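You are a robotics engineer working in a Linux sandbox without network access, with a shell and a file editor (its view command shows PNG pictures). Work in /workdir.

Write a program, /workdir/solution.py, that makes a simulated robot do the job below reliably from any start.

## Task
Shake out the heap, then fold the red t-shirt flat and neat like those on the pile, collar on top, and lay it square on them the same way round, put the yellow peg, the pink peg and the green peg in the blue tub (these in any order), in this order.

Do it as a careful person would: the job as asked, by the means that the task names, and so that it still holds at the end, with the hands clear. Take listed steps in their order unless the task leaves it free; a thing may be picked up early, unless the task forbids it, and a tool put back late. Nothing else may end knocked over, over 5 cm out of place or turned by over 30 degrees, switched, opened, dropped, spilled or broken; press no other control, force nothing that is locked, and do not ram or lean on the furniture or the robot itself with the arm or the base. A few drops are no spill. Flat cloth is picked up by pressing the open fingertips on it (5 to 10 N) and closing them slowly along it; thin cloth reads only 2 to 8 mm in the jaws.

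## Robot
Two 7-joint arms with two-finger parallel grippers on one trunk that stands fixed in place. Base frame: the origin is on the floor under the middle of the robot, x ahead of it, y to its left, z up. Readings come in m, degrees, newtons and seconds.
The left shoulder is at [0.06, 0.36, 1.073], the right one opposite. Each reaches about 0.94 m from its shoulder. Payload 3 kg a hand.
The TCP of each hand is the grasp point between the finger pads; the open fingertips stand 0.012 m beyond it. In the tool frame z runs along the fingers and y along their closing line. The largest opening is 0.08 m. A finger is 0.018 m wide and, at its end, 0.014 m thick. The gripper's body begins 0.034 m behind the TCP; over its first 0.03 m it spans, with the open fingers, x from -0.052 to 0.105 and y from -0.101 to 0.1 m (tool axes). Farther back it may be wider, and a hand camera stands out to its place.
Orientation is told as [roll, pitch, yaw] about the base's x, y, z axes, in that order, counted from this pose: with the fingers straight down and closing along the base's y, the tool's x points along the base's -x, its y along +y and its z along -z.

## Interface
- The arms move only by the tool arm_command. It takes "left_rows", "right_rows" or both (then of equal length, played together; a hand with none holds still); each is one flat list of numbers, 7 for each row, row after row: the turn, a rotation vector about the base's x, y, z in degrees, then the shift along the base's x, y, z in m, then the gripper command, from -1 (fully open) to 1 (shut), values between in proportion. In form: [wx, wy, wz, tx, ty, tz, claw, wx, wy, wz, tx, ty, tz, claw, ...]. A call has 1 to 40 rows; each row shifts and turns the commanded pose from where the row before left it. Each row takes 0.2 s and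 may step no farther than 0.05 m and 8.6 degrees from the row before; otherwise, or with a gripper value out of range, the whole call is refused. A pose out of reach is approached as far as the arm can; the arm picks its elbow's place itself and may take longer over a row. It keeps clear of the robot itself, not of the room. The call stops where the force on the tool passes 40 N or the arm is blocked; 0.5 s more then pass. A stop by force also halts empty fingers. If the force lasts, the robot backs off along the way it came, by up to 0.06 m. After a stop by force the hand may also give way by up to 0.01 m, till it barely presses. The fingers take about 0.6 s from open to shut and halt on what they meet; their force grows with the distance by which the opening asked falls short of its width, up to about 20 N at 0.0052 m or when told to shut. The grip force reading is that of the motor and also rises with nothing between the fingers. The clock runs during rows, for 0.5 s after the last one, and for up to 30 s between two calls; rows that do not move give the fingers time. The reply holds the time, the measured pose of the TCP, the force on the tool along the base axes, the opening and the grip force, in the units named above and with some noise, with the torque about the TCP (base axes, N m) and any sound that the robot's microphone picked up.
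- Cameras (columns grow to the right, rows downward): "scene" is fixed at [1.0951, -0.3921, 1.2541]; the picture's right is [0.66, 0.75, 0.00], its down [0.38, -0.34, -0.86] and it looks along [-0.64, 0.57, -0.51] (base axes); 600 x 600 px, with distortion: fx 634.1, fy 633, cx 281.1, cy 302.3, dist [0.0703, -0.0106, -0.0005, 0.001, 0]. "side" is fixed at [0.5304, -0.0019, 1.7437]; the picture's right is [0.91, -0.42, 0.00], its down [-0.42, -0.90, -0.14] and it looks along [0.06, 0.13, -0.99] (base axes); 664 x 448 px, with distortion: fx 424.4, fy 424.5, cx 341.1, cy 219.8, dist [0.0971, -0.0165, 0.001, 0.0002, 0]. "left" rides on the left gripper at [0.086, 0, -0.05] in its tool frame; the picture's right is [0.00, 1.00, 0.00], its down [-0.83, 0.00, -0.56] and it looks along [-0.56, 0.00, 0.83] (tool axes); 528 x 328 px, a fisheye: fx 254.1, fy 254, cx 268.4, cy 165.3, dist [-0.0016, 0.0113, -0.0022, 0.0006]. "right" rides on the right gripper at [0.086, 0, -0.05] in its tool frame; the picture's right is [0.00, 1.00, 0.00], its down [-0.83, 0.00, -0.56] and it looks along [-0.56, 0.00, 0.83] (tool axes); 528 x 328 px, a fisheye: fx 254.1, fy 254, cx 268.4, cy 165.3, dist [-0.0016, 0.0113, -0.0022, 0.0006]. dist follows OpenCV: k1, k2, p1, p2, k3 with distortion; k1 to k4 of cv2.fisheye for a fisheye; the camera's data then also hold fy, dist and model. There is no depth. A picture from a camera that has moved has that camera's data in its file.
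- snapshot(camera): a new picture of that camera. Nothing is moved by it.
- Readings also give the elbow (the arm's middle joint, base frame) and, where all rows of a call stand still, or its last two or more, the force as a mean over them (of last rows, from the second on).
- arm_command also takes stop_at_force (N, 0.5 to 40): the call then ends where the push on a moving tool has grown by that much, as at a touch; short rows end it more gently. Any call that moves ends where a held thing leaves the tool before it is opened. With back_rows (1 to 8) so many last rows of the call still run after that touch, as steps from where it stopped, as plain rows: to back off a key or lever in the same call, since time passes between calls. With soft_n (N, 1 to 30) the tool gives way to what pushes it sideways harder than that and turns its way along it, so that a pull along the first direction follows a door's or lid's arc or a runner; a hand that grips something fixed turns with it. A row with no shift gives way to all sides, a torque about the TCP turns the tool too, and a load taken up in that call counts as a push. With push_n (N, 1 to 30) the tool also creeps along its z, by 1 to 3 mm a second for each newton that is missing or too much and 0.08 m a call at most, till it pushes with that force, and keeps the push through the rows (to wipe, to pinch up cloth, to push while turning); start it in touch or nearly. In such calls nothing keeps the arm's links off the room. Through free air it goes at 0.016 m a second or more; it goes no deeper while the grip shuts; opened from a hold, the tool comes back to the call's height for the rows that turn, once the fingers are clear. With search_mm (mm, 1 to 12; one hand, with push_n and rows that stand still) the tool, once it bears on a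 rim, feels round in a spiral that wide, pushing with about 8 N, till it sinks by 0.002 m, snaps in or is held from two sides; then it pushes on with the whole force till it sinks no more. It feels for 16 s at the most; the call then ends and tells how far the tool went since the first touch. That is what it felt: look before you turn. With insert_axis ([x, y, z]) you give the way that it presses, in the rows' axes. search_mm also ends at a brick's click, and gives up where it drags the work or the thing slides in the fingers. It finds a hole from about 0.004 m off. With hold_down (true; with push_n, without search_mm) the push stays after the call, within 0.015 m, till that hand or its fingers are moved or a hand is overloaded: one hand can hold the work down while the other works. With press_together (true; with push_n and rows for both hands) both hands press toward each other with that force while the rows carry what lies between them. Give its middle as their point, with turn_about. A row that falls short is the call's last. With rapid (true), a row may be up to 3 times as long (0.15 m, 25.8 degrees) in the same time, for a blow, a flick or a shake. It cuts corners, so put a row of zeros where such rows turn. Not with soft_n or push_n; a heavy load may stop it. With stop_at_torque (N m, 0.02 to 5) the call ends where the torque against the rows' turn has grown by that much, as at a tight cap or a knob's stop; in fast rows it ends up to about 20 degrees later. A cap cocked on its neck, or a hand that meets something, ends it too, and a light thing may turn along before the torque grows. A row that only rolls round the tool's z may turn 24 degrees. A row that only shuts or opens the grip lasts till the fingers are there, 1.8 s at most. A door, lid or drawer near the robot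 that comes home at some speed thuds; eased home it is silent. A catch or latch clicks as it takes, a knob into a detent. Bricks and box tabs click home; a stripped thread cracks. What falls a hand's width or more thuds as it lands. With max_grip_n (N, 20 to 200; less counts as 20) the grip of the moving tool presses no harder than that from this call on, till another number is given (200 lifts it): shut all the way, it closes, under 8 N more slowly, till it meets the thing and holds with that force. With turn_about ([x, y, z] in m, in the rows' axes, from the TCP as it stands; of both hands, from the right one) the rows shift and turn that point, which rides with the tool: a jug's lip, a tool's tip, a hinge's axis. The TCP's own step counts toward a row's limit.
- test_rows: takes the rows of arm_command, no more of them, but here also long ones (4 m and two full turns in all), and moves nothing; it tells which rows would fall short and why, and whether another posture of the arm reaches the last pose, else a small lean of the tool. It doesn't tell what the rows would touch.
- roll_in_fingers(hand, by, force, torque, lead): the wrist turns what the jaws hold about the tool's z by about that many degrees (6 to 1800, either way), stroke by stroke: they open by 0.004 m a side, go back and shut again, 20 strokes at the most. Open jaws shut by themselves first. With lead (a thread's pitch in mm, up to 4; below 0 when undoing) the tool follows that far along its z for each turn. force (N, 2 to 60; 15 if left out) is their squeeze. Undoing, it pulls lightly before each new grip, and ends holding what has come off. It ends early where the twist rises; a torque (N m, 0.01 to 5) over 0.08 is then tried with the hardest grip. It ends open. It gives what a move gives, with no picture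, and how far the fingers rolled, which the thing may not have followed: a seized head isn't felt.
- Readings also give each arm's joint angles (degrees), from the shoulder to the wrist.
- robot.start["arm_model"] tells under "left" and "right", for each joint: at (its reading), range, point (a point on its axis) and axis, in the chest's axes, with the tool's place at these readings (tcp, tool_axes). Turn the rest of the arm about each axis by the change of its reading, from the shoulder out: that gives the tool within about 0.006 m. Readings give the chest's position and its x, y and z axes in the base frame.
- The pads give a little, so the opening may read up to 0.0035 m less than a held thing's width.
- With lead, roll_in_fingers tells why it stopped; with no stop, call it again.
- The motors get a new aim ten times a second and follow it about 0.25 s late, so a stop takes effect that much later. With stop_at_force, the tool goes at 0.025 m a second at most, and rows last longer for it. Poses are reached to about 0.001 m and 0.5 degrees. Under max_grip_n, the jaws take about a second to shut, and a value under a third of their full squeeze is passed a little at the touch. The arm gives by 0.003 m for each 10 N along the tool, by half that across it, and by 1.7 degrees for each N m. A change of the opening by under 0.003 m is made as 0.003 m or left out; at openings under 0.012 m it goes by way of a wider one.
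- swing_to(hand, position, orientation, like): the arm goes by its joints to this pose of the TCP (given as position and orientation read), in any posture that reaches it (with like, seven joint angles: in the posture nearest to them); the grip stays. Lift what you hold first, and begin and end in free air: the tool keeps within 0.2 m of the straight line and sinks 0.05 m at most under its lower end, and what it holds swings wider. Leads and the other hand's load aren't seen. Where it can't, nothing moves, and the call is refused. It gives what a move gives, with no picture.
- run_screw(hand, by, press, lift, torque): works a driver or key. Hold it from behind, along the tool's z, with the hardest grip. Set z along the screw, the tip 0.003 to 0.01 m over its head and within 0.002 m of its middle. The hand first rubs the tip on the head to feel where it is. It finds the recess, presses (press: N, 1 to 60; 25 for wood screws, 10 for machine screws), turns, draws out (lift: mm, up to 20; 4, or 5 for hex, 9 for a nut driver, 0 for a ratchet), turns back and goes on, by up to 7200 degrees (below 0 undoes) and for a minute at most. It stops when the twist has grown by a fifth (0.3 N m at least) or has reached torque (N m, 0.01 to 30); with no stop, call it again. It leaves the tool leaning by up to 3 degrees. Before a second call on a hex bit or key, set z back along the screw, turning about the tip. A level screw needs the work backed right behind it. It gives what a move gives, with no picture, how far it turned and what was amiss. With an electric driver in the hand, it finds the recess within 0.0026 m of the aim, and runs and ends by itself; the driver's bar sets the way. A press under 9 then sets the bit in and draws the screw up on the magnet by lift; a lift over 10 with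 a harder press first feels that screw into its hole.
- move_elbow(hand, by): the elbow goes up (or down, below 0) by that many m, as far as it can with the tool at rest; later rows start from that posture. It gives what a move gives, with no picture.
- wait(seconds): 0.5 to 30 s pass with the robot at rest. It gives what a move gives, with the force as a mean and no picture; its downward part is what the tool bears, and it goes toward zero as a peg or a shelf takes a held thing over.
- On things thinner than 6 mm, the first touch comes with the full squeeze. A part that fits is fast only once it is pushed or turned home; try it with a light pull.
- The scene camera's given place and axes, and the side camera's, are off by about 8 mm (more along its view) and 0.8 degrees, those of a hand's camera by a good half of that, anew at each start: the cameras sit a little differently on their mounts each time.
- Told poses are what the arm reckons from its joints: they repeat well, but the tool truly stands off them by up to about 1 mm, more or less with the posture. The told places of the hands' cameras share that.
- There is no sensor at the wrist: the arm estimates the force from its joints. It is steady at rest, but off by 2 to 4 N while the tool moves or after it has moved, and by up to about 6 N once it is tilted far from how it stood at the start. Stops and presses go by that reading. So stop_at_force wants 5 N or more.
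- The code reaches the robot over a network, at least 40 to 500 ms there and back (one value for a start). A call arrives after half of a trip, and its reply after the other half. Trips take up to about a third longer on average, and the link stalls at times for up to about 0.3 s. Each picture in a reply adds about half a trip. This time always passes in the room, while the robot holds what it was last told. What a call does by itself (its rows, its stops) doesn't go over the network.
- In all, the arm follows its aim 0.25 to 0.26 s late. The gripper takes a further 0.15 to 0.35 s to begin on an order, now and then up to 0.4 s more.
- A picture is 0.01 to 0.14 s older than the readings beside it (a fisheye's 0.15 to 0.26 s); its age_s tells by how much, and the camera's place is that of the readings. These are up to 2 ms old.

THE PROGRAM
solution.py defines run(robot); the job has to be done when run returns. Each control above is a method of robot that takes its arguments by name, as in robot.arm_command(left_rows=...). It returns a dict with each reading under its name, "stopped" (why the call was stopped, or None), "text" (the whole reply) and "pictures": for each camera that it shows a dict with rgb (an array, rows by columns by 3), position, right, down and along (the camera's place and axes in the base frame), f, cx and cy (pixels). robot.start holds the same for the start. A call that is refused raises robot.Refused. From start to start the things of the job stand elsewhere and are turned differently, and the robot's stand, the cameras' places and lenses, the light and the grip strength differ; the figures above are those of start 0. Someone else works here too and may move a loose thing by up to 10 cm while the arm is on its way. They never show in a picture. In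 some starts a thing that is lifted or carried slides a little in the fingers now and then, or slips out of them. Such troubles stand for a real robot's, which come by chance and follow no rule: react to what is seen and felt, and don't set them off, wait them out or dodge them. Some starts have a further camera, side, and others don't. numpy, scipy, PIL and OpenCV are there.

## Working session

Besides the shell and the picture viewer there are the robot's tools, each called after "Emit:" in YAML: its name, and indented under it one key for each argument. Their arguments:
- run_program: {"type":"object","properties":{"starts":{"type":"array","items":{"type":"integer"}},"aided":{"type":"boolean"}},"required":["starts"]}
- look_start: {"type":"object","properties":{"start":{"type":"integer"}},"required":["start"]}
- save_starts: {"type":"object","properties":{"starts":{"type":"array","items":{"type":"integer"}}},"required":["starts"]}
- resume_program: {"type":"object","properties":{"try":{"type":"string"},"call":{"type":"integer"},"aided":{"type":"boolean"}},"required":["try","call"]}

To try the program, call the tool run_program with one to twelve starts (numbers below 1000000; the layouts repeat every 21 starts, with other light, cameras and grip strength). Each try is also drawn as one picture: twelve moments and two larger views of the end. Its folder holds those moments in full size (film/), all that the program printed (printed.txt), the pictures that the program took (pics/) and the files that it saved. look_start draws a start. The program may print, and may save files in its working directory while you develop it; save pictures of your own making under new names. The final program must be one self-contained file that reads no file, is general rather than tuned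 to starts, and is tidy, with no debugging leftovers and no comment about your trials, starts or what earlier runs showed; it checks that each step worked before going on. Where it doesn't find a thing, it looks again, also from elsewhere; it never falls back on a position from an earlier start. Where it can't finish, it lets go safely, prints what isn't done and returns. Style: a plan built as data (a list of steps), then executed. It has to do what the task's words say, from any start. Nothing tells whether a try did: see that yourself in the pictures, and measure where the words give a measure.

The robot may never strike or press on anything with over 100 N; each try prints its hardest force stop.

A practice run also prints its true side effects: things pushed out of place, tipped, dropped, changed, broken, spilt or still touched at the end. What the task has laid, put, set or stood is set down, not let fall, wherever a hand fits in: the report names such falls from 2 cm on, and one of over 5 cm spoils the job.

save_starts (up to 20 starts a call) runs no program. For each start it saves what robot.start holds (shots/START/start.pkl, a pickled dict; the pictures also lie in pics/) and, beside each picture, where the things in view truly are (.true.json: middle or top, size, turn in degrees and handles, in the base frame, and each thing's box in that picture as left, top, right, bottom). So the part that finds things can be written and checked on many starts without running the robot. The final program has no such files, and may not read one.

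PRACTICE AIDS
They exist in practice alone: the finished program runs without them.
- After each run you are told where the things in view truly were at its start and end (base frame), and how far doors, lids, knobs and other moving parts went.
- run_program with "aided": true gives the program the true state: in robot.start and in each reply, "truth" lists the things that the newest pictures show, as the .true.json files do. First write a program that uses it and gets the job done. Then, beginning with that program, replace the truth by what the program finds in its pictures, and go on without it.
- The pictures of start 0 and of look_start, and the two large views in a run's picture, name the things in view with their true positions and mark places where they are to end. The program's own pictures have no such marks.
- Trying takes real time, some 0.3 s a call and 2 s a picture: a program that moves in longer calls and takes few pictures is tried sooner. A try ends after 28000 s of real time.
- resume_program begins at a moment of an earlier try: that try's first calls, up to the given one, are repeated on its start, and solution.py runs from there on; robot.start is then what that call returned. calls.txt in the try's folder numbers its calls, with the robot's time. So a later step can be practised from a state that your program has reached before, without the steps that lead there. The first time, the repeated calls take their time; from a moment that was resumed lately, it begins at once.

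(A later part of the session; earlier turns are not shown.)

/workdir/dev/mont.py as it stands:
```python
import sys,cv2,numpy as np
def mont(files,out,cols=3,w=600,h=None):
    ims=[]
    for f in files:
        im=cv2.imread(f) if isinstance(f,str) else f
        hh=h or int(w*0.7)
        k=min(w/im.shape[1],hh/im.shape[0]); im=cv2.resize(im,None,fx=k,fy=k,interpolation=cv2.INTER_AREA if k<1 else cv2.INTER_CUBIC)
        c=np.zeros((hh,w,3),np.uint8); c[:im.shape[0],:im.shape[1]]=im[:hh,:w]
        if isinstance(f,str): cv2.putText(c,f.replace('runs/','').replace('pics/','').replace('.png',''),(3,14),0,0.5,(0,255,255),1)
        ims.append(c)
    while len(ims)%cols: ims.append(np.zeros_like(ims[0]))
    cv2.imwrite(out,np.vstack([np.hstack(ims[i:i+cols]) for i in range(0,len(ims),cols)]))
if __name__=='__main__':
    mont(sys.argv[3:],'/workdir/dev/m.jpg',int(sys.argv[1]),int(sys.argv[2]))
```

```bash
cd /workdir && cat src/h_pegs.py src/z_plan.py; cat dev/devlog.py; cat mk.sh; cat dev/sub.py; cat dev/lib.py; ls dev runs
```

```text
# ---------------------------------------------------------------------- pegs

# Where each peg goes: how far along the tub from its middle, and how much higher than it lay on the table.
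PEGS = {"yellow": (0.02, 0.008), "pink": (-0.02, 0.008), "green": (0.0, 0.024)}
PEG_HEIGHT = 0.018
PEG_GAP = 0.04                   # the jaws' opening on the way down to a peg


def nearest_hand(station, xy):
    return min(HANDS, key=lambda h: np.linalg.norm(xy - station.arms.shoulder(h)[:2]))


def tub_in(station, views):
    """Middle and heading of the tub's long side, or None; charts it."""
    blue = footprint(views, station.top + 0.002, station.top + TUB_HEIGHT,
                     lambda view: ndimage.binary_fill_holes(view.colour("blue")))
    mask = largest(opened(blue, 0.025))
    if not 0.75 < area(mask) / TUB_SIZE.prod() < 1.25:
        return None
    centre, angle, size = rectangle(mask, 0.0)
    note('TUB', centre, angle, size, truth('blue tub', station))  #dev
    station.chart("tub", mask, TUB_HEIGHT)
    return centre, angle if size[0] > size[1] else angle + 90


def peg_in(station, views, colour):
    """The map of this peg, or None."""
    z = station.top + 0.6 * PEG_HEIGHT
    cloth = grown(opened(common_part(views, z, lambda view: shirt_pixels(view) | view.colour("green")), 0.022), 0.025)
    mask = common_part(views, z, lambda view: view.colour(colour)) & (MAP_XY[..., 0] > station.edge - 0.03)
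    found = [m for m in pieces(grown(mask, 0.004)) if 0.0008 < area(m) < 0.006 and cloth[m].mean() < 0.6]
    return max((m for m in found if 0.04 < rectangle(m, 0.0)[2].max() < 0.13), key=area, default=None)


def look_for(station, hand, finder, what, near, yaw=None, height=0.33):
    """Look at a place, then from other sides of it, till the finder gives something."""
    for *shift, higher in ((0, 0, 0), (0, 0.12, 0.1), (0, -0.15, 0.1), (0.1, 0, 0.1)):
        found = finder(station.look_over(hand, np.add(near, shift), -90 * SIDE[hand] if yaw is None else yaw, height + higher))
        if found is not None:
            return found
    raise Trouble(f"the {what} is not to be seen")


def peg_grasp(station, hand, peg, others):
    """The pose that takes a peg across its middle, or as near to that as its neighbours allow."""
    centre, axis, _ = rectangle(peg, long_axis(peg))
    room = signed_distance(others | (station.heights > 0) & ~grown(peg, 0.004))
    options = []
    for along in (0.0, -0.01, 0.01, -0.02, 0.02, -0.028, 0.028):
        xy = centre + along * towards(axis)
        fingers = xy + np.outer((-1, 1), towards(axis + 90)) * (PEG_GAP / 2 + 0.007)
        crowding = max(0.0, 0.016 - sample(room, fingers).min())
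        options += [(cost + 30 * abs(along) + 200 * crowding, p)
                    for cost, p in station.grasp_poses(hand, xy, station.top + TIP + 0.005, axis, slack=15)]
    if not options:
        raise Trouble("no hand fits round the peg")
    return min(options, key=lambda option: option[0])[1]


def pick_peg(station, hand, colour, peg):
    """Take the peg, aiming again from close above it; returns the pose and how far off its middle that is."""
    arms, top = station.arms, station.top
    others = [peg_in(station, station.views, c) for c in PEGS if c != colour]
    crowd = np.any([np.zeros_like(peg), *(m for m in others if m is not None)], axis=0)
    p = peg_grasp(station, hand, peg, crowd)
    for _ in range(3):
        arms.move({hand: at_height(p, top + 0.14)}, rest=1)
        station.views = [station.view(hand)]
        dump('hover', station)  #dev
        peg = peg_in(station, station.views, colour)
        if peg is None:
            raise Trouble("it has gone from where it lay")
        aimed, p = p, peg_grasp(station, hand, peg, crowd)
        if np.linalg.norm(p[:2] - aimed[:2]) < 0.015:
            break
    arms.move({hand: [at_height(p, top + 0.11), shifted(p, dz=0.025)]}, gaps={hand: PEG_GAP}, speed=0.12)
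    if arms.feel(hand, p) > 0.006:
        raise Trouble("the fingers met something on the way down")
    arms.jaws({hand: 0.0})
    if arms.opening(hand) < 0.006:
        raise Trouble("the fingers closed on nothing")
    return p, (p[:2] - rectangle(peg, 0.0)[0]) @ towards(p[3])


def lower_peg(station, hand, grasp, off_middle, tub, spot):
    """Set the held peg down across the tub, so far along it and above its floor as spot says."""
    arms, top, (centre, angle) = station.arms, station.top, tub
    yaw = arms.unwound(hand, centre, wrap(angle + 90, -70 * SIDE[hand], 180))
    p = pose(centre + spot[0] * towards(angle) + off_middle * towards(yaw), grasp[2] + spot[1], yaw,
             turn(yaw - grasp[3])[:2, :2] @ grasp[4:])
    while not station.clears(p):
        p[2] += 0.002
    way = [at_height(grasp, top + 0.09), at_height(p, top + 0.09), at_height(p, top + 0.073)]
    arms.move({hand: way}, speed=0.12)
    if arms.opening(hand) < 0.006:
        raise Trouble("it slipped out of the fingers")
    if arms.feel(hand, p) > 0.028:
        arms.move({hand: [way[1], way[0], shifted(grasp, dz=0.004)]}, speed=0.1)
        raise Trouble("it met the tub's rim")
    arms.jaws({hand: arms.opening(hand) + 0.009})


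def shows_in_tub(station, tub, colour):
    inside = (np.abs((MAP_XY - tub[0]) @ turn(tub[1])[:2, :2]) < TUB_SIZE / 2 - 0.004).all(axis=-1)
    return area(inside & common_part(station.views, station.top + 0.025, lambda view: view.colour(colour))) > 0.0001


def put_peg(station, colour):
    arms = station.arms
    tub = np.array([station.edge + 0.12, station.lane[1] + 0.08]), 0.0
    hand = nearest_hand(station, tub[0])
    arms.move({OTHER[hand]: station.aside(OTHER[hand]), hand: at_height(arms.pose(hand), station.top + 0.33)},
              gaps={hand: FULL_GAP})
    for _ in range(7):
        tub = look_for(station, hand, lambda views: tub_in(station, views), "tub", tub[0] + (0.0, 0.05))
        peg = peg_in(station, station.views, colour)
        if shows_in_tub(station, tub, colour) and (peg is None or np.linalg.norm(middle(peg) - tub[0]) < 0.05):
            return
        if peg is None:
            peg = look_for(station, hand, lambda views: peg_in(station, views, colour), colour + " peg", tub[0] + (0.0, 0.15))
        note('PEG', colour, rectangle(peg, long_axis(peg)), truth(colour + ' peg', station))  #dev
        if np.linalg.norm(middle(peg) - tub[0]) < 0.045:
            return
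        try:
            lower_peg(station, hand, *pick_peg(station, hand, colour, peg), tub, PEGS[colour])
        except Trouble as trouble:
            print(f"The {colour} peg needs another go: {trouble}")
            arms.jaws({hand: min(arms.opening(hand) + 0.012, PEG_GAP)})
        arms.move({hand: at_height(arms.pose(hand), station.top + 0.12)})
        arms.gap[hand] = FULL_GAP
    raise Trouble(f"the {colour} peg is not in the tub")


# ---------------------------------------------------------------------- plan

# needs tells from the last look whether the shirt is as the step wants it; that checks the step before.
Step = collections.namedtuple("Step", "name act needs", defaults=[None])

PLAN = [
    Step("find the table and the heap", survey),
    Step("shake out the heap", shake_out),
    Step("spread the shirt out", spread, needs=is_drawn_out),
    Step("fold its sides under", fold_sides, needs=flat_side),
    Step("fold it in half", fold_in_half, needs=strip_shape),
    Step("bring the pile within reach", fetch_pile, needs=is_packet),
    Step("lay the shirt on the pile", stack, needs=is_packet),
    Step("slide the pile back to its place", return_pile),
    *(Step(f"put the {colour} peg in the tub", functools.partial(put_peg, colour=colour)) for colour in PEGS),
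]
MOST_SETBACKS = 8
MOST_GOES = 2                    # at a step that needs something, before the shirt is shaken out anew


def step_to_resume(station, index, goes):
    """After a setback: let go, look, and find the latest step up to this one that can be begun."""
    if station.lane is not None:
        let_go(station)
    if PLAN[index].needs:
        station.look()
    while PLAN[index].needs and (goes[index] >= MOST_GOES or not PLAN[index].needs(station)):
        index -= 1
    return index


def run(robot):
    robot = Spy(robot)  #dev
    station, goes = Station(robot), collections.Counter()
    index, setbacks, troubled = 0, 0, False
    while index < len(PLAN) and setbacks <= MOST_SETBACKS:
        try:
            if troubled:
                index, troubled = step_to_resume(station, index, goes), False
            step = PLAN[index]
            note('STEP', step.name, robot.t)  #dev
            if step.needs is None:
                goes.clear()
            elif not step.needs(station):
                raise Trouble("the shirt does not lie as this step needs")
            goes[index] += 1
            step.act(station)
            index += 1
        except (Trouble, robot.Refused) as trouble:
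            print(f"Setback at '{PLAN[index].name}': {trouble}")
            note('SETBACK', PLAN[index].name, trouble)  #dev
            setbacks, troubled = setbacks + 1, True
    with contextlib.suppress(Trouble, robot.Refused):
        if station.lane is not None:
            let_go(station)
    print("Not done: " + "; ".join(step.name for step in PLAN[index:]) if index < len(PLAN) else "Done.")
    shot(station, 'end')  #dev


import time, pickle, traceback
_log=open('log.txt','w'); _t0=time.time(); _n=[0]; _spy=[None]
np.set_printoptions(precision=3,suppress=True,linewidth=200)
def note(*a): print(*a,file=_log,flush=True)
def truth(name,st):
    t=_spy[0].truth.get(name)
    if t is None: return None
    return 'truly', turn(-st.arms.frame)@t['centre'], t.get('yaw',0)-st.arms.frame
class Spy:
    def __init__(s,r): s.r=r; s.start=r.start; s.Refused=r.Refused; s.n=0; s.truth={t['name']:t for t in r.start.get('truth',[])}; s.t=r.start['time_s']; _spy[0]=s
    def __getattr__(s,name):
        def f(**k):
            r=getattr(s.r,name)(**k); s.n+=1
            s.truth.update({t['name']:t for t in r.get('truth',[])})
            if 'left_position' in r:
                s.t=r['time_s']
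                o={a:b for a,b in k.items() if 'rows' not in a}
                note(f"  #{s.n} t={r['time_s']} w={time.time()-_t0:.0f} {o or ''}",*[f"{h[0].upper()}{np.array(r[h+'_position'])}{np.array(r[h+'_orientation']).round().astype(int)}F{np.array(r[h+'_force'])} {r[h+'_finger_gap']*1000:.1f}mm {r[h+'_grip_force']}N" for h in HANDS if h+'_rows' in k or name!='arm_command'],(r['stopped'] or '')[:120], r['text'].split('time_s')[0][:240].strip() if not r['stopped'] else '')
            return r
        return f
    def own(s):
        t=s.truth.get('small red t-shirt')
        return None if t is None else np.array(t['own_corners']+[t['neck']])
def shot(st,tag):
    _n[0]+=1; v=st.robot.snapshot(camera='scene')['pictures']['scene']; cv2.imwrite(f'v{_n[0]:02d}_{tag}.jpg',v['rgb'][...,::-1])
def dump(tag,st,mask=None):
    _n[0]+=1; name=f'v{_n[0]:02d}_{tag}'; views=st.views; z=st.top+0.006; own=_spy[0].own()
    if own is not None: own=own@turn(st.arms.frame)
    note('DUMP',name,'call',_spy[0].n,'' if mask is None else f'area {area(mask):.4f}')
    pickle.dump(dict(views=[v.picture for v in views],clear=[np.packbits(v.clear) for v in views],z=z,frame=st.arms.frame,own=own,truth=_spy[0].truth,edge=st.edge,lane=st.lane),open(name+'.pkl','wb'))
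    acc=np.zeros((*MAP_XY.shape[:2],3)); W=np.zeros(MAP_XY.shape[:2])+1e-9
    for v in views:
        rgb,c=v.from_above(z,v.picture['rgb'],v.clear); w=c/(np.linalg.norm(MAP_XY-v.position[:2],axis=2)**2+0.05)**6
        acc+=rgb*w[...,None]; W+=w
    im=np.ascontiguousarray((acc/W[...,None]).astype(np.uint8)[...,::-1])
    if mask is not None and mask.any(): cv2.polylines(im,[cell_of(outline(mask)).astype(np.int32)],True,(255,255,255),1)
    cv2.drawContours(im,cv2.findContours((st.heights>0).astype(np.uint8),cv2.RETR_LIST,cv2.CHAIN_APPROX_NONE)[0],-1,(0,200,255),1)
    if own is not None and mask is not None:
        for p in own: cv2.circle(im,tuple(int(x) for x in cell_of(np.array(p))),4,(255,255,0),1)
    cv2.imwrite(name+'.jpg',im[50:400,190:720][::-1,::-1])
#!/bin/bash
# mk.sh [extra dev files]  -> dev build;  mk.sh final -> tidy build
cd /workdir
if [ "$1" = final ]; then cat src/*.py | grep -v '#dev$' > solution.py; else cat src/*.py dev/devlog.py "$@" > solution.py; fi
python3 -m py_compile solution.py
def sub(f,a,b,n=1):
    f='/workdir/src/'+f if not f.startswith('/') else f
    s=open(f).read(); assert s.count(a)>=1,(f,a); open(f,'w').write(s.replace(a,b) if n==0 else s.replace(a,b,n))
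def cut(f,a,b,new):
    """replace from the start of a up to (not including) b"""
    f='/workdir/src/'+f; s=open(f).read(); i=s.index(a); k=len(s) if b is None else s.index(b,i+1); open(f,'w').write(s[:i]+new+s[k:])
import pickle,glob,re,os,time
for _f in sorted(glob.glob('/workdir/src/[a-y]_*.py')): exec(compile(open(_f).read(),_f,'exec'))
np.set_printoptions(precision=3,suppress=True,linewidth=200)
def note(*a): pass
def dump(*a): pass
def truth(*a): pass
def shot(*a): pass
def load(f,frame=0):
    d=pickle.load(open(f,'rb')); vs=[]
    for p,c in zip(d['views'],d['clear']):
        v=View(p,d.get('frame',frame)); v.clear=np.unpackbits(c)[:v.clear.size].reshape(v.clear.shape)>0; vs.append(v)
    return vs,d['z']
class NoRobot:
    start={h+'_finger_gap':0.08 for h in HANDS}
def station_of(f):
    d=pickle.load(open(f,'rb')); st=Station(NoRobot()); st.views,z=load(f); st.top=z-0.006; st.edge=d.get('edge') or 0.512; st.lane=d.get('lane'); st.arms.frame=d.get('frame',0); st.truth=d.get('truth'); st.own=d.get('own')
    return st
def top(views,z):
    acc=np.zeros((*MAP_XY.shape[:2],3)); W=np.zeros(MAP_XY.shape[:2])+1e-9
    for v in views:
        rgb,c=v.from_above(z,v.picture['rgb'],v.clear); w=c/(np.linalg.norm(MAP_XY-v.position[:2],axis=2)**2+0.05)**6
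        acc+=rgb*w[...,None]; W+=w
    return np.ascontiguousarray((acc/W[...,None]).astype(np.uint8)[...,::-1])
def sheet(ims,cols,out='/workdir/dev/m.jpg'):
    ims=list(ims)
    while len(ims)%cols: ims.append(np.zeros_like(ims[0]))
    cv2.imwrite(out,np.vstack([np.hstack(ims[i:i+cols]) for i in range(0,len(ims),cols)]))
dev:
after.py
devlog.py
e1.py
e10.py
e11.py
e12.py
e13.py
e14.py
e15.py
e16.py
e17.py
e18.py
e19.py
e2.py
e20.py
e3.py
e4.py
e5.py
e6.py
e7.py
e8.py
e9.py
f1.py
fake.py
fake2.py
few.py
fold.py
job6.py
kin.py
lib.py
lib0.py
m.jpg
m1.jpg
m_scene_a.jpg
m_scene_b.jpg
m_side_a.jpg
m_side_b.jpg
mont.py
pile.py
pile2.py
show.sh
strip.py
sub.py
t_bask.py
t_chart.py
t_edge.py
t_fit.py
t_gap.py
t_lay.py
t_lie.py
t_parts.py
t_peg.py
t_pile.py
t_plan.py
t_spine.py
three.py
tp.sh
truth.pkl
two.py

runs:
003_start39
004_start0
005_start0
005_start2
005_start6
005_start7
006_start0
006_start6
006_start7
007_start0
007_start12
007_start13
007_start17
007_start19
007_start2
007_start7
007_start8
008_start0
008_start19
008_start2
008_start3
008_start7
008_start8
009_start0
009_start1
009_start15
009_start19
009_start2
009_start20
009_start3
009_start7
010_start19
011_start7
012_start7
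013_start7
014_start7
015_start7
016_start19
017_start19
018_start19
019_start19
020_start19
021_start19
022_start19
023_start19
024_start13
024_start17
024_start5
024_start8
025_start19
026_start19
027_start19
028_start19
029_start19
030_start0
030_start1
030_start10
030_start11
030_start2
030_start3
030_start4
030_start5
030_start6
030_start7
030_start8
030_start9
031_start0
031_start1
031_start10
031_start11
031_start19
031_start2
031_start3
031_start4
031_start5
031_start6
031_start7
031_start8
```

```bash
cd /workdir && cat dev/after.py dev/t_parts.py dev/fake.py; ls runs/031_start5; grep -E "STEP|SETBACK|TAKE|HANG|LIE|FLAT|SHAPE" runs/031_start5/*/log.txt runs/031_start5/log.txt 2>/dev/null | cut -c1-220 | head -60
```

```text
"""after.py RUN step-substring cols w : the first dump after each HANG in that step"""
import sys,glob,re,subprocess
run,key=sys.argv[1:3]; out=[]
for d in sorted(glob.glob(f'/workdir/runs/{run}*'),key=lambda d:int(d.split('start')[1])):
    step='';hang=False
    for l in open(d+'/log.txt'):
        if l.startswith('STEP'): step=l
        if l.startswith('HANG'): hang=key in step
        if l.startswith('DUMP') and hang: out.append(d.replace('/workdir/','')+'/'+l.split()[1]+'.jpg'); hang=False
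print(len(out))
a,b=(int(x) for x in sys.argv[5:7]) if len(sys.argv)>5 else (0,99)
subprocess.run(['python3','dev/mont.py',*sys.argv[3:5],*out[a:b]])
exec(open('/workdir/dev/lib.py').read())
import sys
msgs=[]
def note(*a): msgs.append(a)
run,key=sys.argv[1:3]; about,within=int(sys.argv[3]),int(sys.argv[4]); names=sys.argv[5].split(',')
fs=[]
for d in sorted(glob.glob(f'/workdir/runs/{run}*'),key=lambda d:int(d.split('start')[1])):
    step='';hang=False
    for l in open(d+'/log.txt'):
        if l.startswith('STEP'): step=l
        if l.startswith('HANG'): hang=key in step
        if l.startswith('DUMP') and hang: fs.append(d+'/'+l.split()[1]+'.pkl'); hang=False
ims=[]
for f in fs:
    st=station_of(f); st.shirt=shirt_map(st.views,st.top+0.006); msgs.clear()
    lie=Lie.of(st.shirt,about,within); im=top(st.views,st.top+0.006); txt=[]
    for p in lie.place(*PATTERN.T): cv2.circle(im,tuple(int(x) for x in cell_of(p)),1,(255,255,255),-1)
    for n in names:
        for s in (1,-1):
            q=lie.part(n,s); txt.append(f"{n[:2]}{s:+d}:{msgs[-1][3]:.2f}")
            if q is not None:
                t,b,i,o=PARTS[n]; P=PATTERN[(PATTERN[:,0]>t-1e-6)&(PATTERN[:,0]<b+1e-6)&(PATTERN[:,1]*s>i)&(PATTERN[:,1]*s<o)]
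                for p in q.place(*P.T): cv2.circle(im,tuple(int(x) for x in cell_of(p)),2,(0,255,0),-1)
                if n=='shoulder': txt[-1]+=f"({(st.own[4][:2]-q.origin)@towards(q.down+90)*1000:.0f})"
    c=int(cell_of((0,np.mean(st.lane)))[0]); im=np.ascontiguousarray(im[80:350,c-150:c+150][::-1,::-1])
    cv2.putText(im,f.split('start')[1][:6]+f' {lie.down:.0f}',(2,12),0,0.45,(0,255,255),1); cv2.putText(im,' '.join(txt),(2,264),0,0.36,(0,255,255),1)
    ims.append(im)
k=float(sys.argv[7]) if len(sys.argv)>7 else 1
sheet([cv2.resize(i,None,fx=k,fy=k) for i in ims],int(sys.argv[6]))
"""dry run: a robot that just integrates the rows and returns saved pictures"""
import pickle,sys,json,runpy,os,numpy as np
from scipy.spatial.transform import Rotation as Rot
class Fake:
    class Refused(Exception): pass
    def __init__(s,n):
        s.start=pickle.load(open(f'/workdir/shots/{n}/start.pkl','rb')); s.start['truth']=json.load(open(f'/workdir/shots/{n}/pics/000_side.true.json'))['things']; s.s=dict(s.start)
    def arm_command(s,**k):
        for h in('left','right'):
            if h+'_rows' in k:
                r=np.array(k[h+'_rows']).reshape(-1,7); m=3 if k.get('rapid') else 1
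                assert len(r)<=40 and np.linalg.norm(r[:,:3],axis=1).max()<=8.6*m and np.linalg.norm(r[:,3:6],axis=1).max()<=0.05*m and abs(r[:,6]).max()<=1,r
                R=Rot.from_euler('xyz',s.s[h+'_orientation'],degrees=True)
                for w in r: R=Rot.from_rotvec(w[:3],degrees=True)*R
                s.s[h+'_orientation']=R.as_euler('xyz',degrees=True); s.s[h+'_position']=np.array(s.s[h+'_position'])+r[:,3:6].sum(0); s.s[h+'_finger_gap']=max(0.008,(1-r[-1,6])*0.04); n=len(r)
        s.s['stopped']=None
        for h in('left','right'):
            if 'stop_at_force' in k and s.s[h+'_position'][2]<0.752: s.s[h+'_position'][2]=0.752; s.s['stopped']='as much as was asked'
        s.s['time_s']=round(s.s['time_s']+n*.2+.7,1)
        return dict(s.s)
    def wait(s,seconds): return dict(s.s)
    def snapshot(s,camera): return {'pictures':s.start['pictures']}
os.makedirs('/tmp/fake',exist_ok=True); os.chdir('/tmp/fake')
runpy.run_path('/workdir/solution.py')['run'](Fake(int(sys.argv[1])))
calls.txt
film
film.png
log.txt
pics
printed.txt
solution.py
v01_first.jpg
v01_first.pkl
v02_look.jpg
v02_look.pkl
v03_look.jpg
v03_look.pkl
v04_look.jpg
v04_look.pkl
v05_look.jpg
v05_look.pkl
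v06_look.jpg
v06_look.pkl
v07_look.jpg
v07_look.pkl
v08_look.jpg
v08_look.pkl
v09_look.jpg
v09_look.pkl
v10_look.jpg
v10_look.pkl
v11_look.jpg
v11_look.pkl
v12_end.jpg
runs/031_start5/log.txt:STEP find the table and the heap 0.0
runs/031_start5/log.txt:STEP shake out the heap 18.5
runs/031_start5/log.txt:TAKE left [  0.714   0.082   0.752 -79.391   0.      0.   ] -79.39062351668304
runs/031_start5/log.txt:TAKE right [ 0.663 -0.147  0.752 75.799  0.     0.   ] 75.79909314206964
runs/031_start5/log.txt:TAKE left [  0.563   0.117   0.752 -68.08    0.      0.   ] -68.07950176819011
runs/031_start5/log.txt:HANG 0.48849999999999993 [[ 0.642 -0.269  1.198]
runs/031_start5/log.txt:LIE [  0.605   0.177 317.211] -1 0.75
runs/031_start5/log.txt:STEP spread the shirt out 112.5
runs/031_start5/log.txt:LIE [  0.605   0.177 317.211] -1 0.75
runs/031_start5/log.txt:LIE [  0.605   0.177 317.211] -1 0.75
runs/031_start5/log.txt:TAKE right [  0.804  -0.197   0.752 -77.396   3.928 -17.566] 72.6036364080952
runs/031_start5/log.txt:HANG 0.3599 [[ 0.663 -0.216  1.258]
runs/031_start5/log.txt:STEP fold its sides under 166.0
runs/031_start5/log.txt:FLAT [  0.689   0.205 263.621] 1 0.6721311475409836 0.003116 [ 0.009 -0.012]
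runs/031_start5/log.txt:FLAT [  0.689   0.205 263.621] 1 0.6721311475409836 0.003116 [ 0.009 -0.012]
runs/031_start5/log.txt:SETBACK fold its sides under the right hand can't get at the fold line
runs/031_start5/log.txt:FLAT [  0.689   0.205 263.761] 1 0.6557377049180327 0.0031119999999999997 [ 0.008 -0.013]
runs/031_start5/log.txt:STEP fold its sides under 178.6
runs/031_start5/log.txt:FLAT [  0.689   0.205 263.761] 1 0.6557377049180327 0.0031119999999999997 [ 0.008 -0.013]
runs/031_start5/log.txt:FLAT [  0.689   0.205 263.761] 1 0.6557377049180327 0.0031119999999999997 [ 0.008 -0.013]
runs/031_start5/log.txt:SETBACK fold its sides under the right hand can't get at the fold line
runs/031_start5/log.txt:LIE [  0.683   0.202 265.225] 1 0.75
runs/031_start5/log.txt:STEP spread the shirt out 192.7
runs/031_start5/log.txt:LIE [  0.683   0.202 265.225] 1 0.75
runs/031_start5/log.txt:LIE [  0.683   0.202 265.225] 1 0.75
runs/031_start5/log.txt:TAKE right [  0.754  -0.206   0.752 -82.123 -10.411 -19.612] 112.87665184882873
runs/031_start5/log.txt:HANG 0.3535 [[ 0.643 -0.184  0.977]
runs/031_start5/log.txt:STEP fold its sides under 244.4
runs/031_start5/log.txt:FLAT [  0.769   0.203 270.172] -1 0.8688524590163934 0.003036 [-0.008 -0.001]
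runs/031_start5/log.txt:FLAT [  0.769   0.203 270.172] -1 0.8688524590163934 0.003036 [-0.008 -0.001]
runs/031_start5/log.txt:HANG 0.41869999999999996 [[ 0.645 -0.193  1.12 ]
runs/031_start5/log.txt:STEP fold it in half 280.4
runs/031_start5/log.txt:SETBACK fold it in half the shirt does not lie as this step needs
```

```bash
cd /workdir && python3 dev/after.py 031 shake 6 330 0 36 && echo ok
```

```text
55
ok
```

View /workdir/dev/m.jpg

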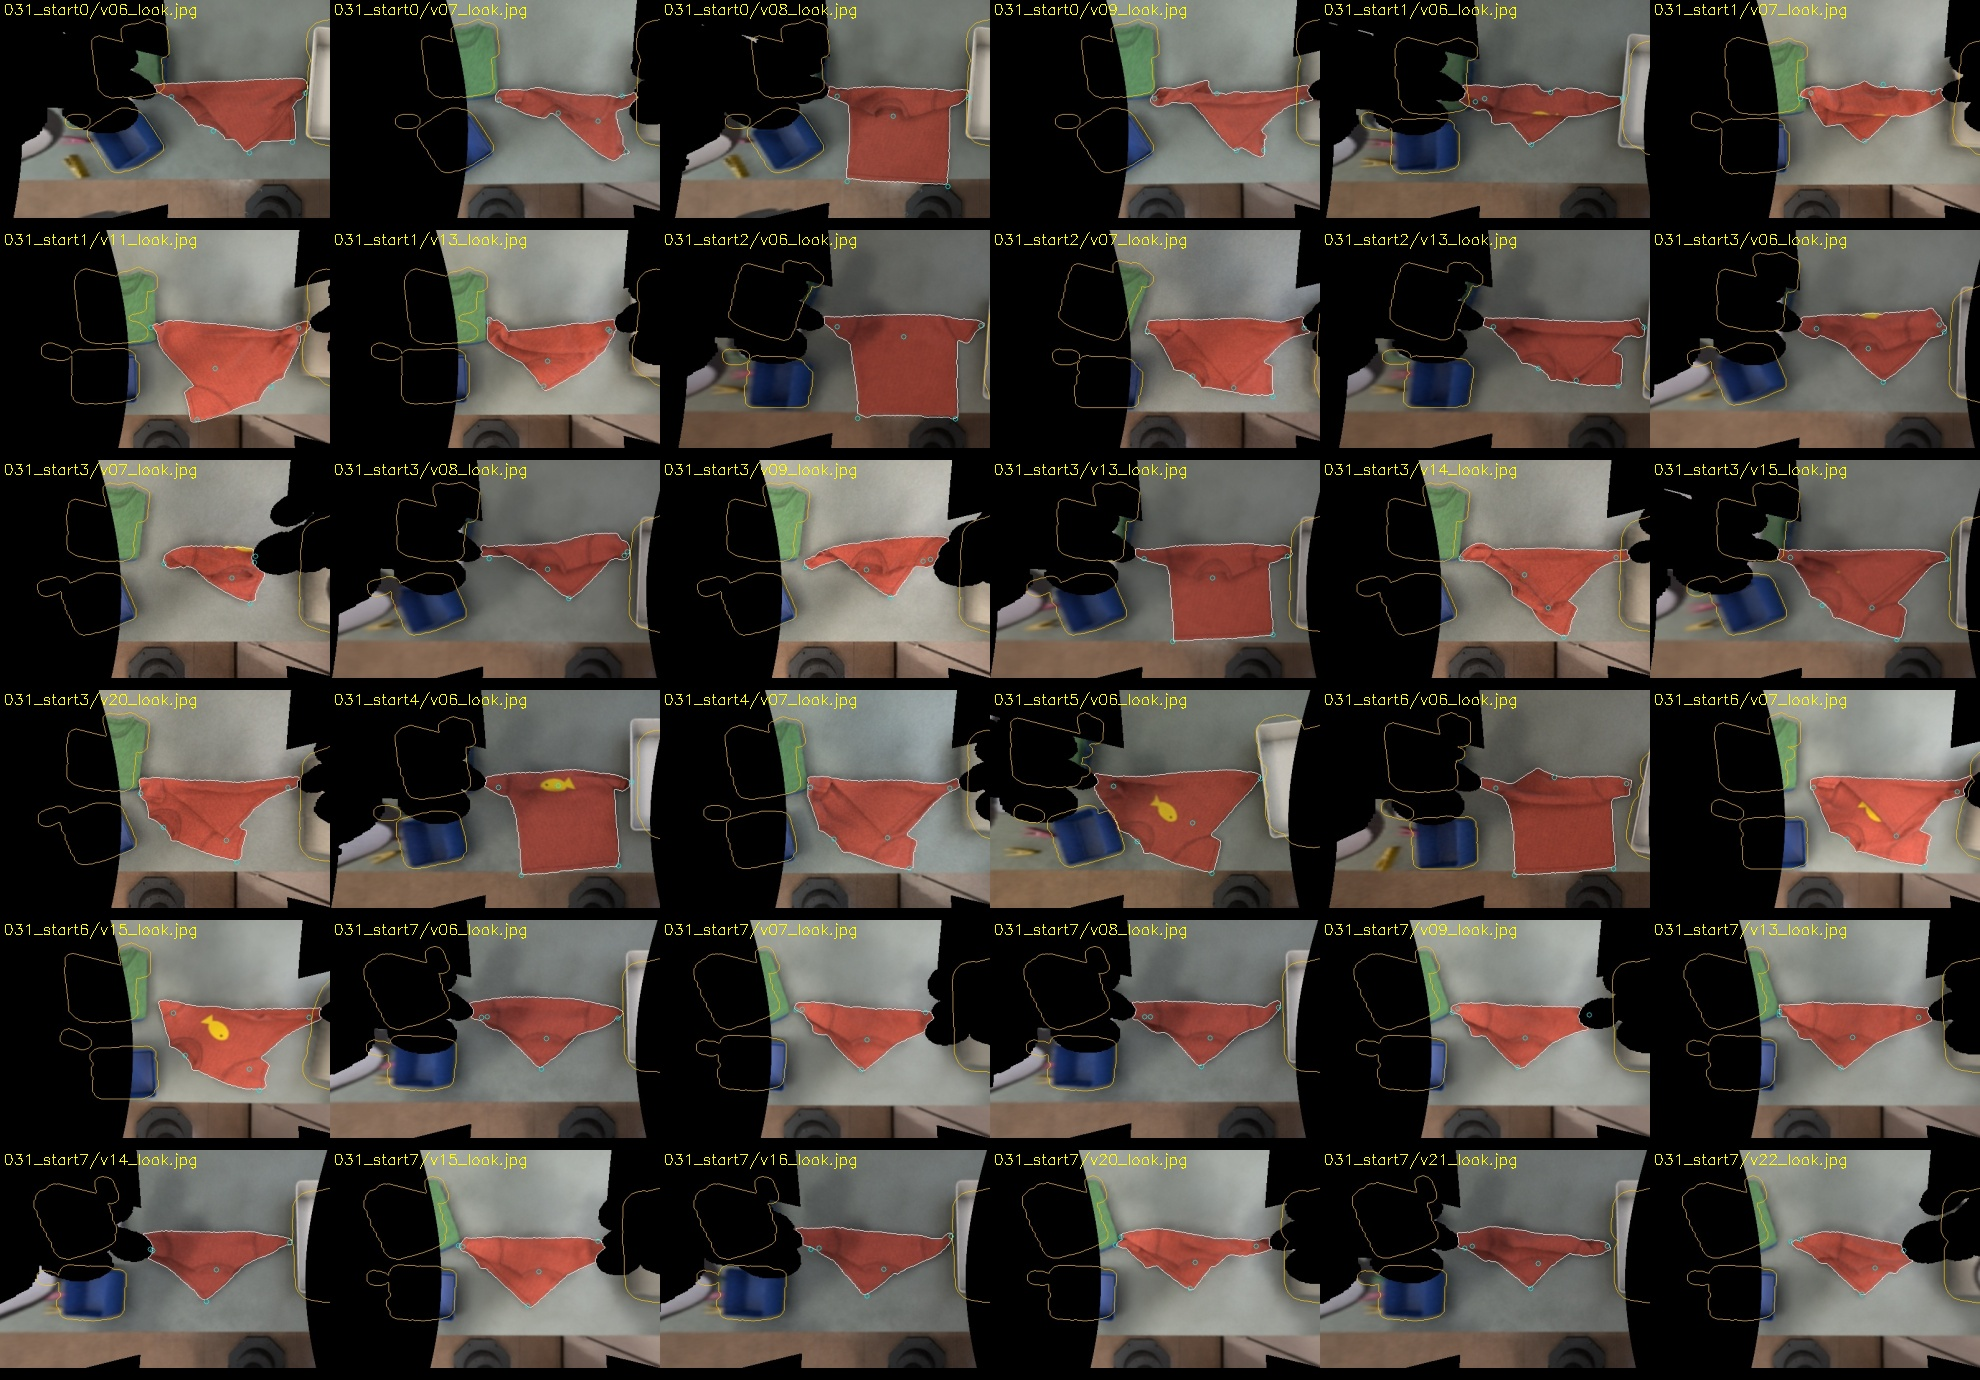

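```bash
cd /workdir && for d in runs/009_start0 runs/010_start19 runs/011_start7 runs/016_start19 runs/024_start13 runs/024_start5 runs/025_start19 runs/028_start19 runs/030_start0 runs/031_start0 runs/031_start5 runs/031_start7; do echo $d $(grep -oE "t=[0-9.]+ w=[0-9]+" $d/log.txt | sed -n '1p;$p' | tr '\n' ' '); done; sed -n 1,400p runs/031_start5/log.txt | cut -c1-260 | sed -n '30,75p'
```

```text
runs/009_start0 t=3.5 w=2 t=118.5 w=793
runs/010_start19 t=118.5 w=345 t=157.1 w=456
runs/011_start7 t=126.4 w=602 t=169.0 w=702
runs/016_start19 t=76.3 w=264 t=147.4 w=467
runs/024_start13 t=2.5 w=1 t=54.4 w=66
runs/024_start5 t=2.5 w=2 t=53.3 w=61
runs/025_start19 t=180.1 w=3 t=226.1 w=56
runs/028_start19 t=153.4 w=3 t=174.6 w=88
runs/030_start0 t=2.3 w=1 t=15.0 w=14
runs/031_start0 t=2.3 w=2 t=267.9 w=1716
runs/031_start5 t=2.7 w=1 t=290.5 w=1538
runs/031_start7 t=2.6 w=1 t=698.6 w=4219
  #25 t=63.8 w=329  L[0.641 0.163 0.8  ][  0   0 -90]F[ 0.8 -1.1  0.3] 4.4mm 9.3N  
  #26 t=65.4 w=350  L[0.641 0.163 0.8  ][  0   0 -90]F[ 0.9 -0.2  0.5] 40.4mm 0.0N  
  #27 t=67.0 w=366  L[0.641 0.163 0.9  ][  0   0 -90]F[1.  0.4 0.8] 40.4mm 0.1N  
  #28 t=72.1 w=411  L[0.551 0.353 1.121][  0   0 -60]F[ 1.5 -0.7 -0.1] 40.4mm 0.1N R[0.66  0.091 1.357][-28 -19  95]F[-1.   0.6 -1. ] 4.0mm 30.0N  
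  #29 t=75.7 w=438 {'rapid': True} R[0.66  0.092 1.357][-28 -19  95]F[-0.1  0.1 -1. ] 4.0mm 30.2N  
  #30 t=79.9 w=474  R[ 0.631 -0.277  0.9  ][ 0  0 90]F[ 0.1  2.4 -1.1] 4.0mm 29.8N  
  #31 t=82.0 w=491  L[0.681 0.192 1.169][  0   0 -90]F[-1.1 -0.4 -0.6] 80.0mm 0.2N  
DUMP v05_look call 32 area 0.0675
TAKE left [  0.563   0.117   0.752 -68.08    0.      0.   ] -68.07950176819011
  #33 t=86.0 w=526  L[0.563 0.118 0.765][  0   0 -68]F[0.7 0.2 0.5] 60.0mm 0.0N  
  #34 t=88.2 w=544 {'stop_at_force': 6} L[0.564 0.117 0.756][  0   0 -68]F[ 0.6 -1.7  2.2] 60.0mm 0.1N stopped in row 6 (left hand): the force on the tool changed by as much as was asked; the commanded pose now lies on the  
  #35 t=91.8 w=578 {'push_n': 7} L[0.564 0.118 0.755][  0   0 -68]F[ 1.  -0.1  5.9] 4.2mm 29.8N  
  #36 t=95.0 w=610  L[0.64  0.196 1.197][ 12  -3 -90]F[ 0.8 -0.4  0. ] 4.1mm 30.0N R[ 0.641 -0.21   1.2  ][-12  -3  90]F[-1.6  0.3 -0.8] 4.0mm 29.8N  
  #37 t=98.6 w=635 {'stop_at_force': 5} L[0.641 0.252 1.197][ 12  -4 -90]F[ 1.5 -2.   0.4] 4.1mm 29.8N R[ 0.641 -0.266  1.2  ][-12  -4  90]F[-0.8  2.9  0.4] 4.0mm 29.9N stopped in row 14 (right hand): the force on the tool changed by as much as was asked; the 
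  #38 t=99.7 w=642  L[0.641 0.237 1.201][ 13  -3 -91]F[ 0.9 -0.6  0. ] 4.1mm 30.2N R[ 0.641 -0.252  1.2  ][-13  -2  90]F[-2.5  0.6  0.1] 4.0mm 30.4N  
  #39 t=101.7 w=655 {'rapid': True} L[0.641 0.237 1.2  ][ 13  -3 -91]F[ 0.6 -0.4  1.1] 4.1mm 29.3N R[ 0.641 -0.251  1.2  ][-13  -2  90]F[-0.4  1.9  1.1] 4.0mm 29.8N  
HANG 0.48849999999999993 [[ 0.642 -0.269  1.198]
 [ 0.661 -0.04   1.022]
 [ 0.641  0.239  1.202]
 [ 0.644 -0.115  0.901]
 [ 0.652  0.127  0.99 ]]
  #40 t=106.9 w=694  L[0.791 0.24  0.819][  0   0 -90]F[ 0.5 -0.9  1.4] 4.1mm 30.0N R[ 0.792 -0.189  0.82 ][ 0  0 90]F[ 0.1  1.3 -0.3] 4.0mm 30.4N  
  #41 t=108.4 w=705  R[ 0.791 -0.189  0.82 ][ 0  0 90]F[0.3 1.3 0. ] 40.0mm 0.2N  
  #42 t=110.0 w=715  R[ 0.791 -0.189  0.92 ][ 0  0 90]F[-1.   1.9 -1.5] 40.0mm 0.1N  
  #43 t=112.5 w=731  R[ 0.681 -0.207  1.171][ 0  0 90]F[-0.3  1.3 -0.7] 80.0mm 0.1N  
DUMP v06_look call 44 area 0.1078
LIE [  0.605   0.177 317.211] -1 0.75
STEP spread the shirt out 112.5
LIE [  0.605   0.177 317.211] -1 0.75
LIE [  0.605   0.177 317.211] -1 0.75
  #45 t=115.6 w=750  L[0.791 0.24  0.821][  0   0 -90]F[ 0.2 -1.4  0.5] 40.1mm 0.0N  
  #46 t=117.2 w=754  L[0.791 0.24  0.92 ][  0   0 -90]F[ 1.5 -0.4 -0.2] 40.1mm 0.0N  
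TAKE right [  0.804  -0.197   0.752 -77.396   3.928 -17.566] 72.6036364080952
  #47 t=124.0 w=760  R[ 0.804 -0.198  0.766][  0 -18 -78]F[-1.1  1.2  1.7] 60.0mm 0.0N  
  #48 t=126.3 w=772 {'stop_at_force': 6} R[ 0.804 -0.197  0.756][  0 -18 -77]F[-0.7  1.   3.7] 60.0mm 0.3N stopped in row 6 (right hand): the force on the tool changed by as much as was asked; the commanded pose now lies on the 
  #49 t=130.3 w=794 {'push_n': 7} R[ 0.804 -0.197  0.756][  0 -18 -77]F[-1.5  2.6  6.2] 4.6mm 29.9N  
  #50 t=133.6 w=814  L[0.552 0.038 0.764][  0   0 -58]F[ 0.6  0.2 -0.3] 40.1mm 0.1N  
  #51 t=135.8 w=829 {'stop_at_force': 6} L[0.553 0.038 0.756][  0   0 -58]F[0.5 0.7 1.7] 40.1mm 0.1N stopped in row 5 (left hand): the force on the tool changed by as much as was asked; the commanded pose now lies on the  
  #52 t=142.4 w=877 {'push_n': 7} L[0.553 0.037 0.755][  0   0 -58]F[0.8 1.  7.8] 3.5mm 5.9N  
  #53 t=146.1 w=908  L[0.64  0.156 1.256][  16   -1 -105]F[ 0.6 -1.  -1.2] 3.3mm 4.8N R[ 0.64  -0.168  1.26 ][ 16  -3 -60]F[-0.1 -0.9  1. ] 4.4mm 29.5N  
  #54 t=148.3 w=925 {'stop_at_force': 5} L[0.639 0.179 1.256][  16   -1 -105]F[ 1.2 -3.   1.5] 3.2mm 4.7N R[ 0.641 -0.193  1.26 ][ 16  -3 -61]F[-0.5  2.4 -1. ] 4.4mm 30.3N stopped in row 7 (right hand): the force on the tool changed by as much as was asked; th
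  #55 t=149.4 w=932  L[0.641 0.173 1.261][  16   -1 -105]F[1.7 1.2 0.8] 3.2mm 4.7N R[ 0.641 -0.187  1.26 ][ 16  -4 -60]F[0.9 1.2 0.7] 4.4mm 29.4N  
  #56 t=151.4 w=947 {'rapid': True} L[0.641 0.174 1.261][  16   -1 -105]F[ 1.4 -0.6  0.4] 3.2mm 4.8N R[ 0.642 -0.187  1.26 ][ 16  -4 -60]F[-0.5  0.9  0.5] 4.4mm 29.8N  
HANG 0.3599 [[ 0.663 -0.216  1.258]
 [ 0.612 -0.2    1.038]
 [ 0.654  0.076  0.904]
```

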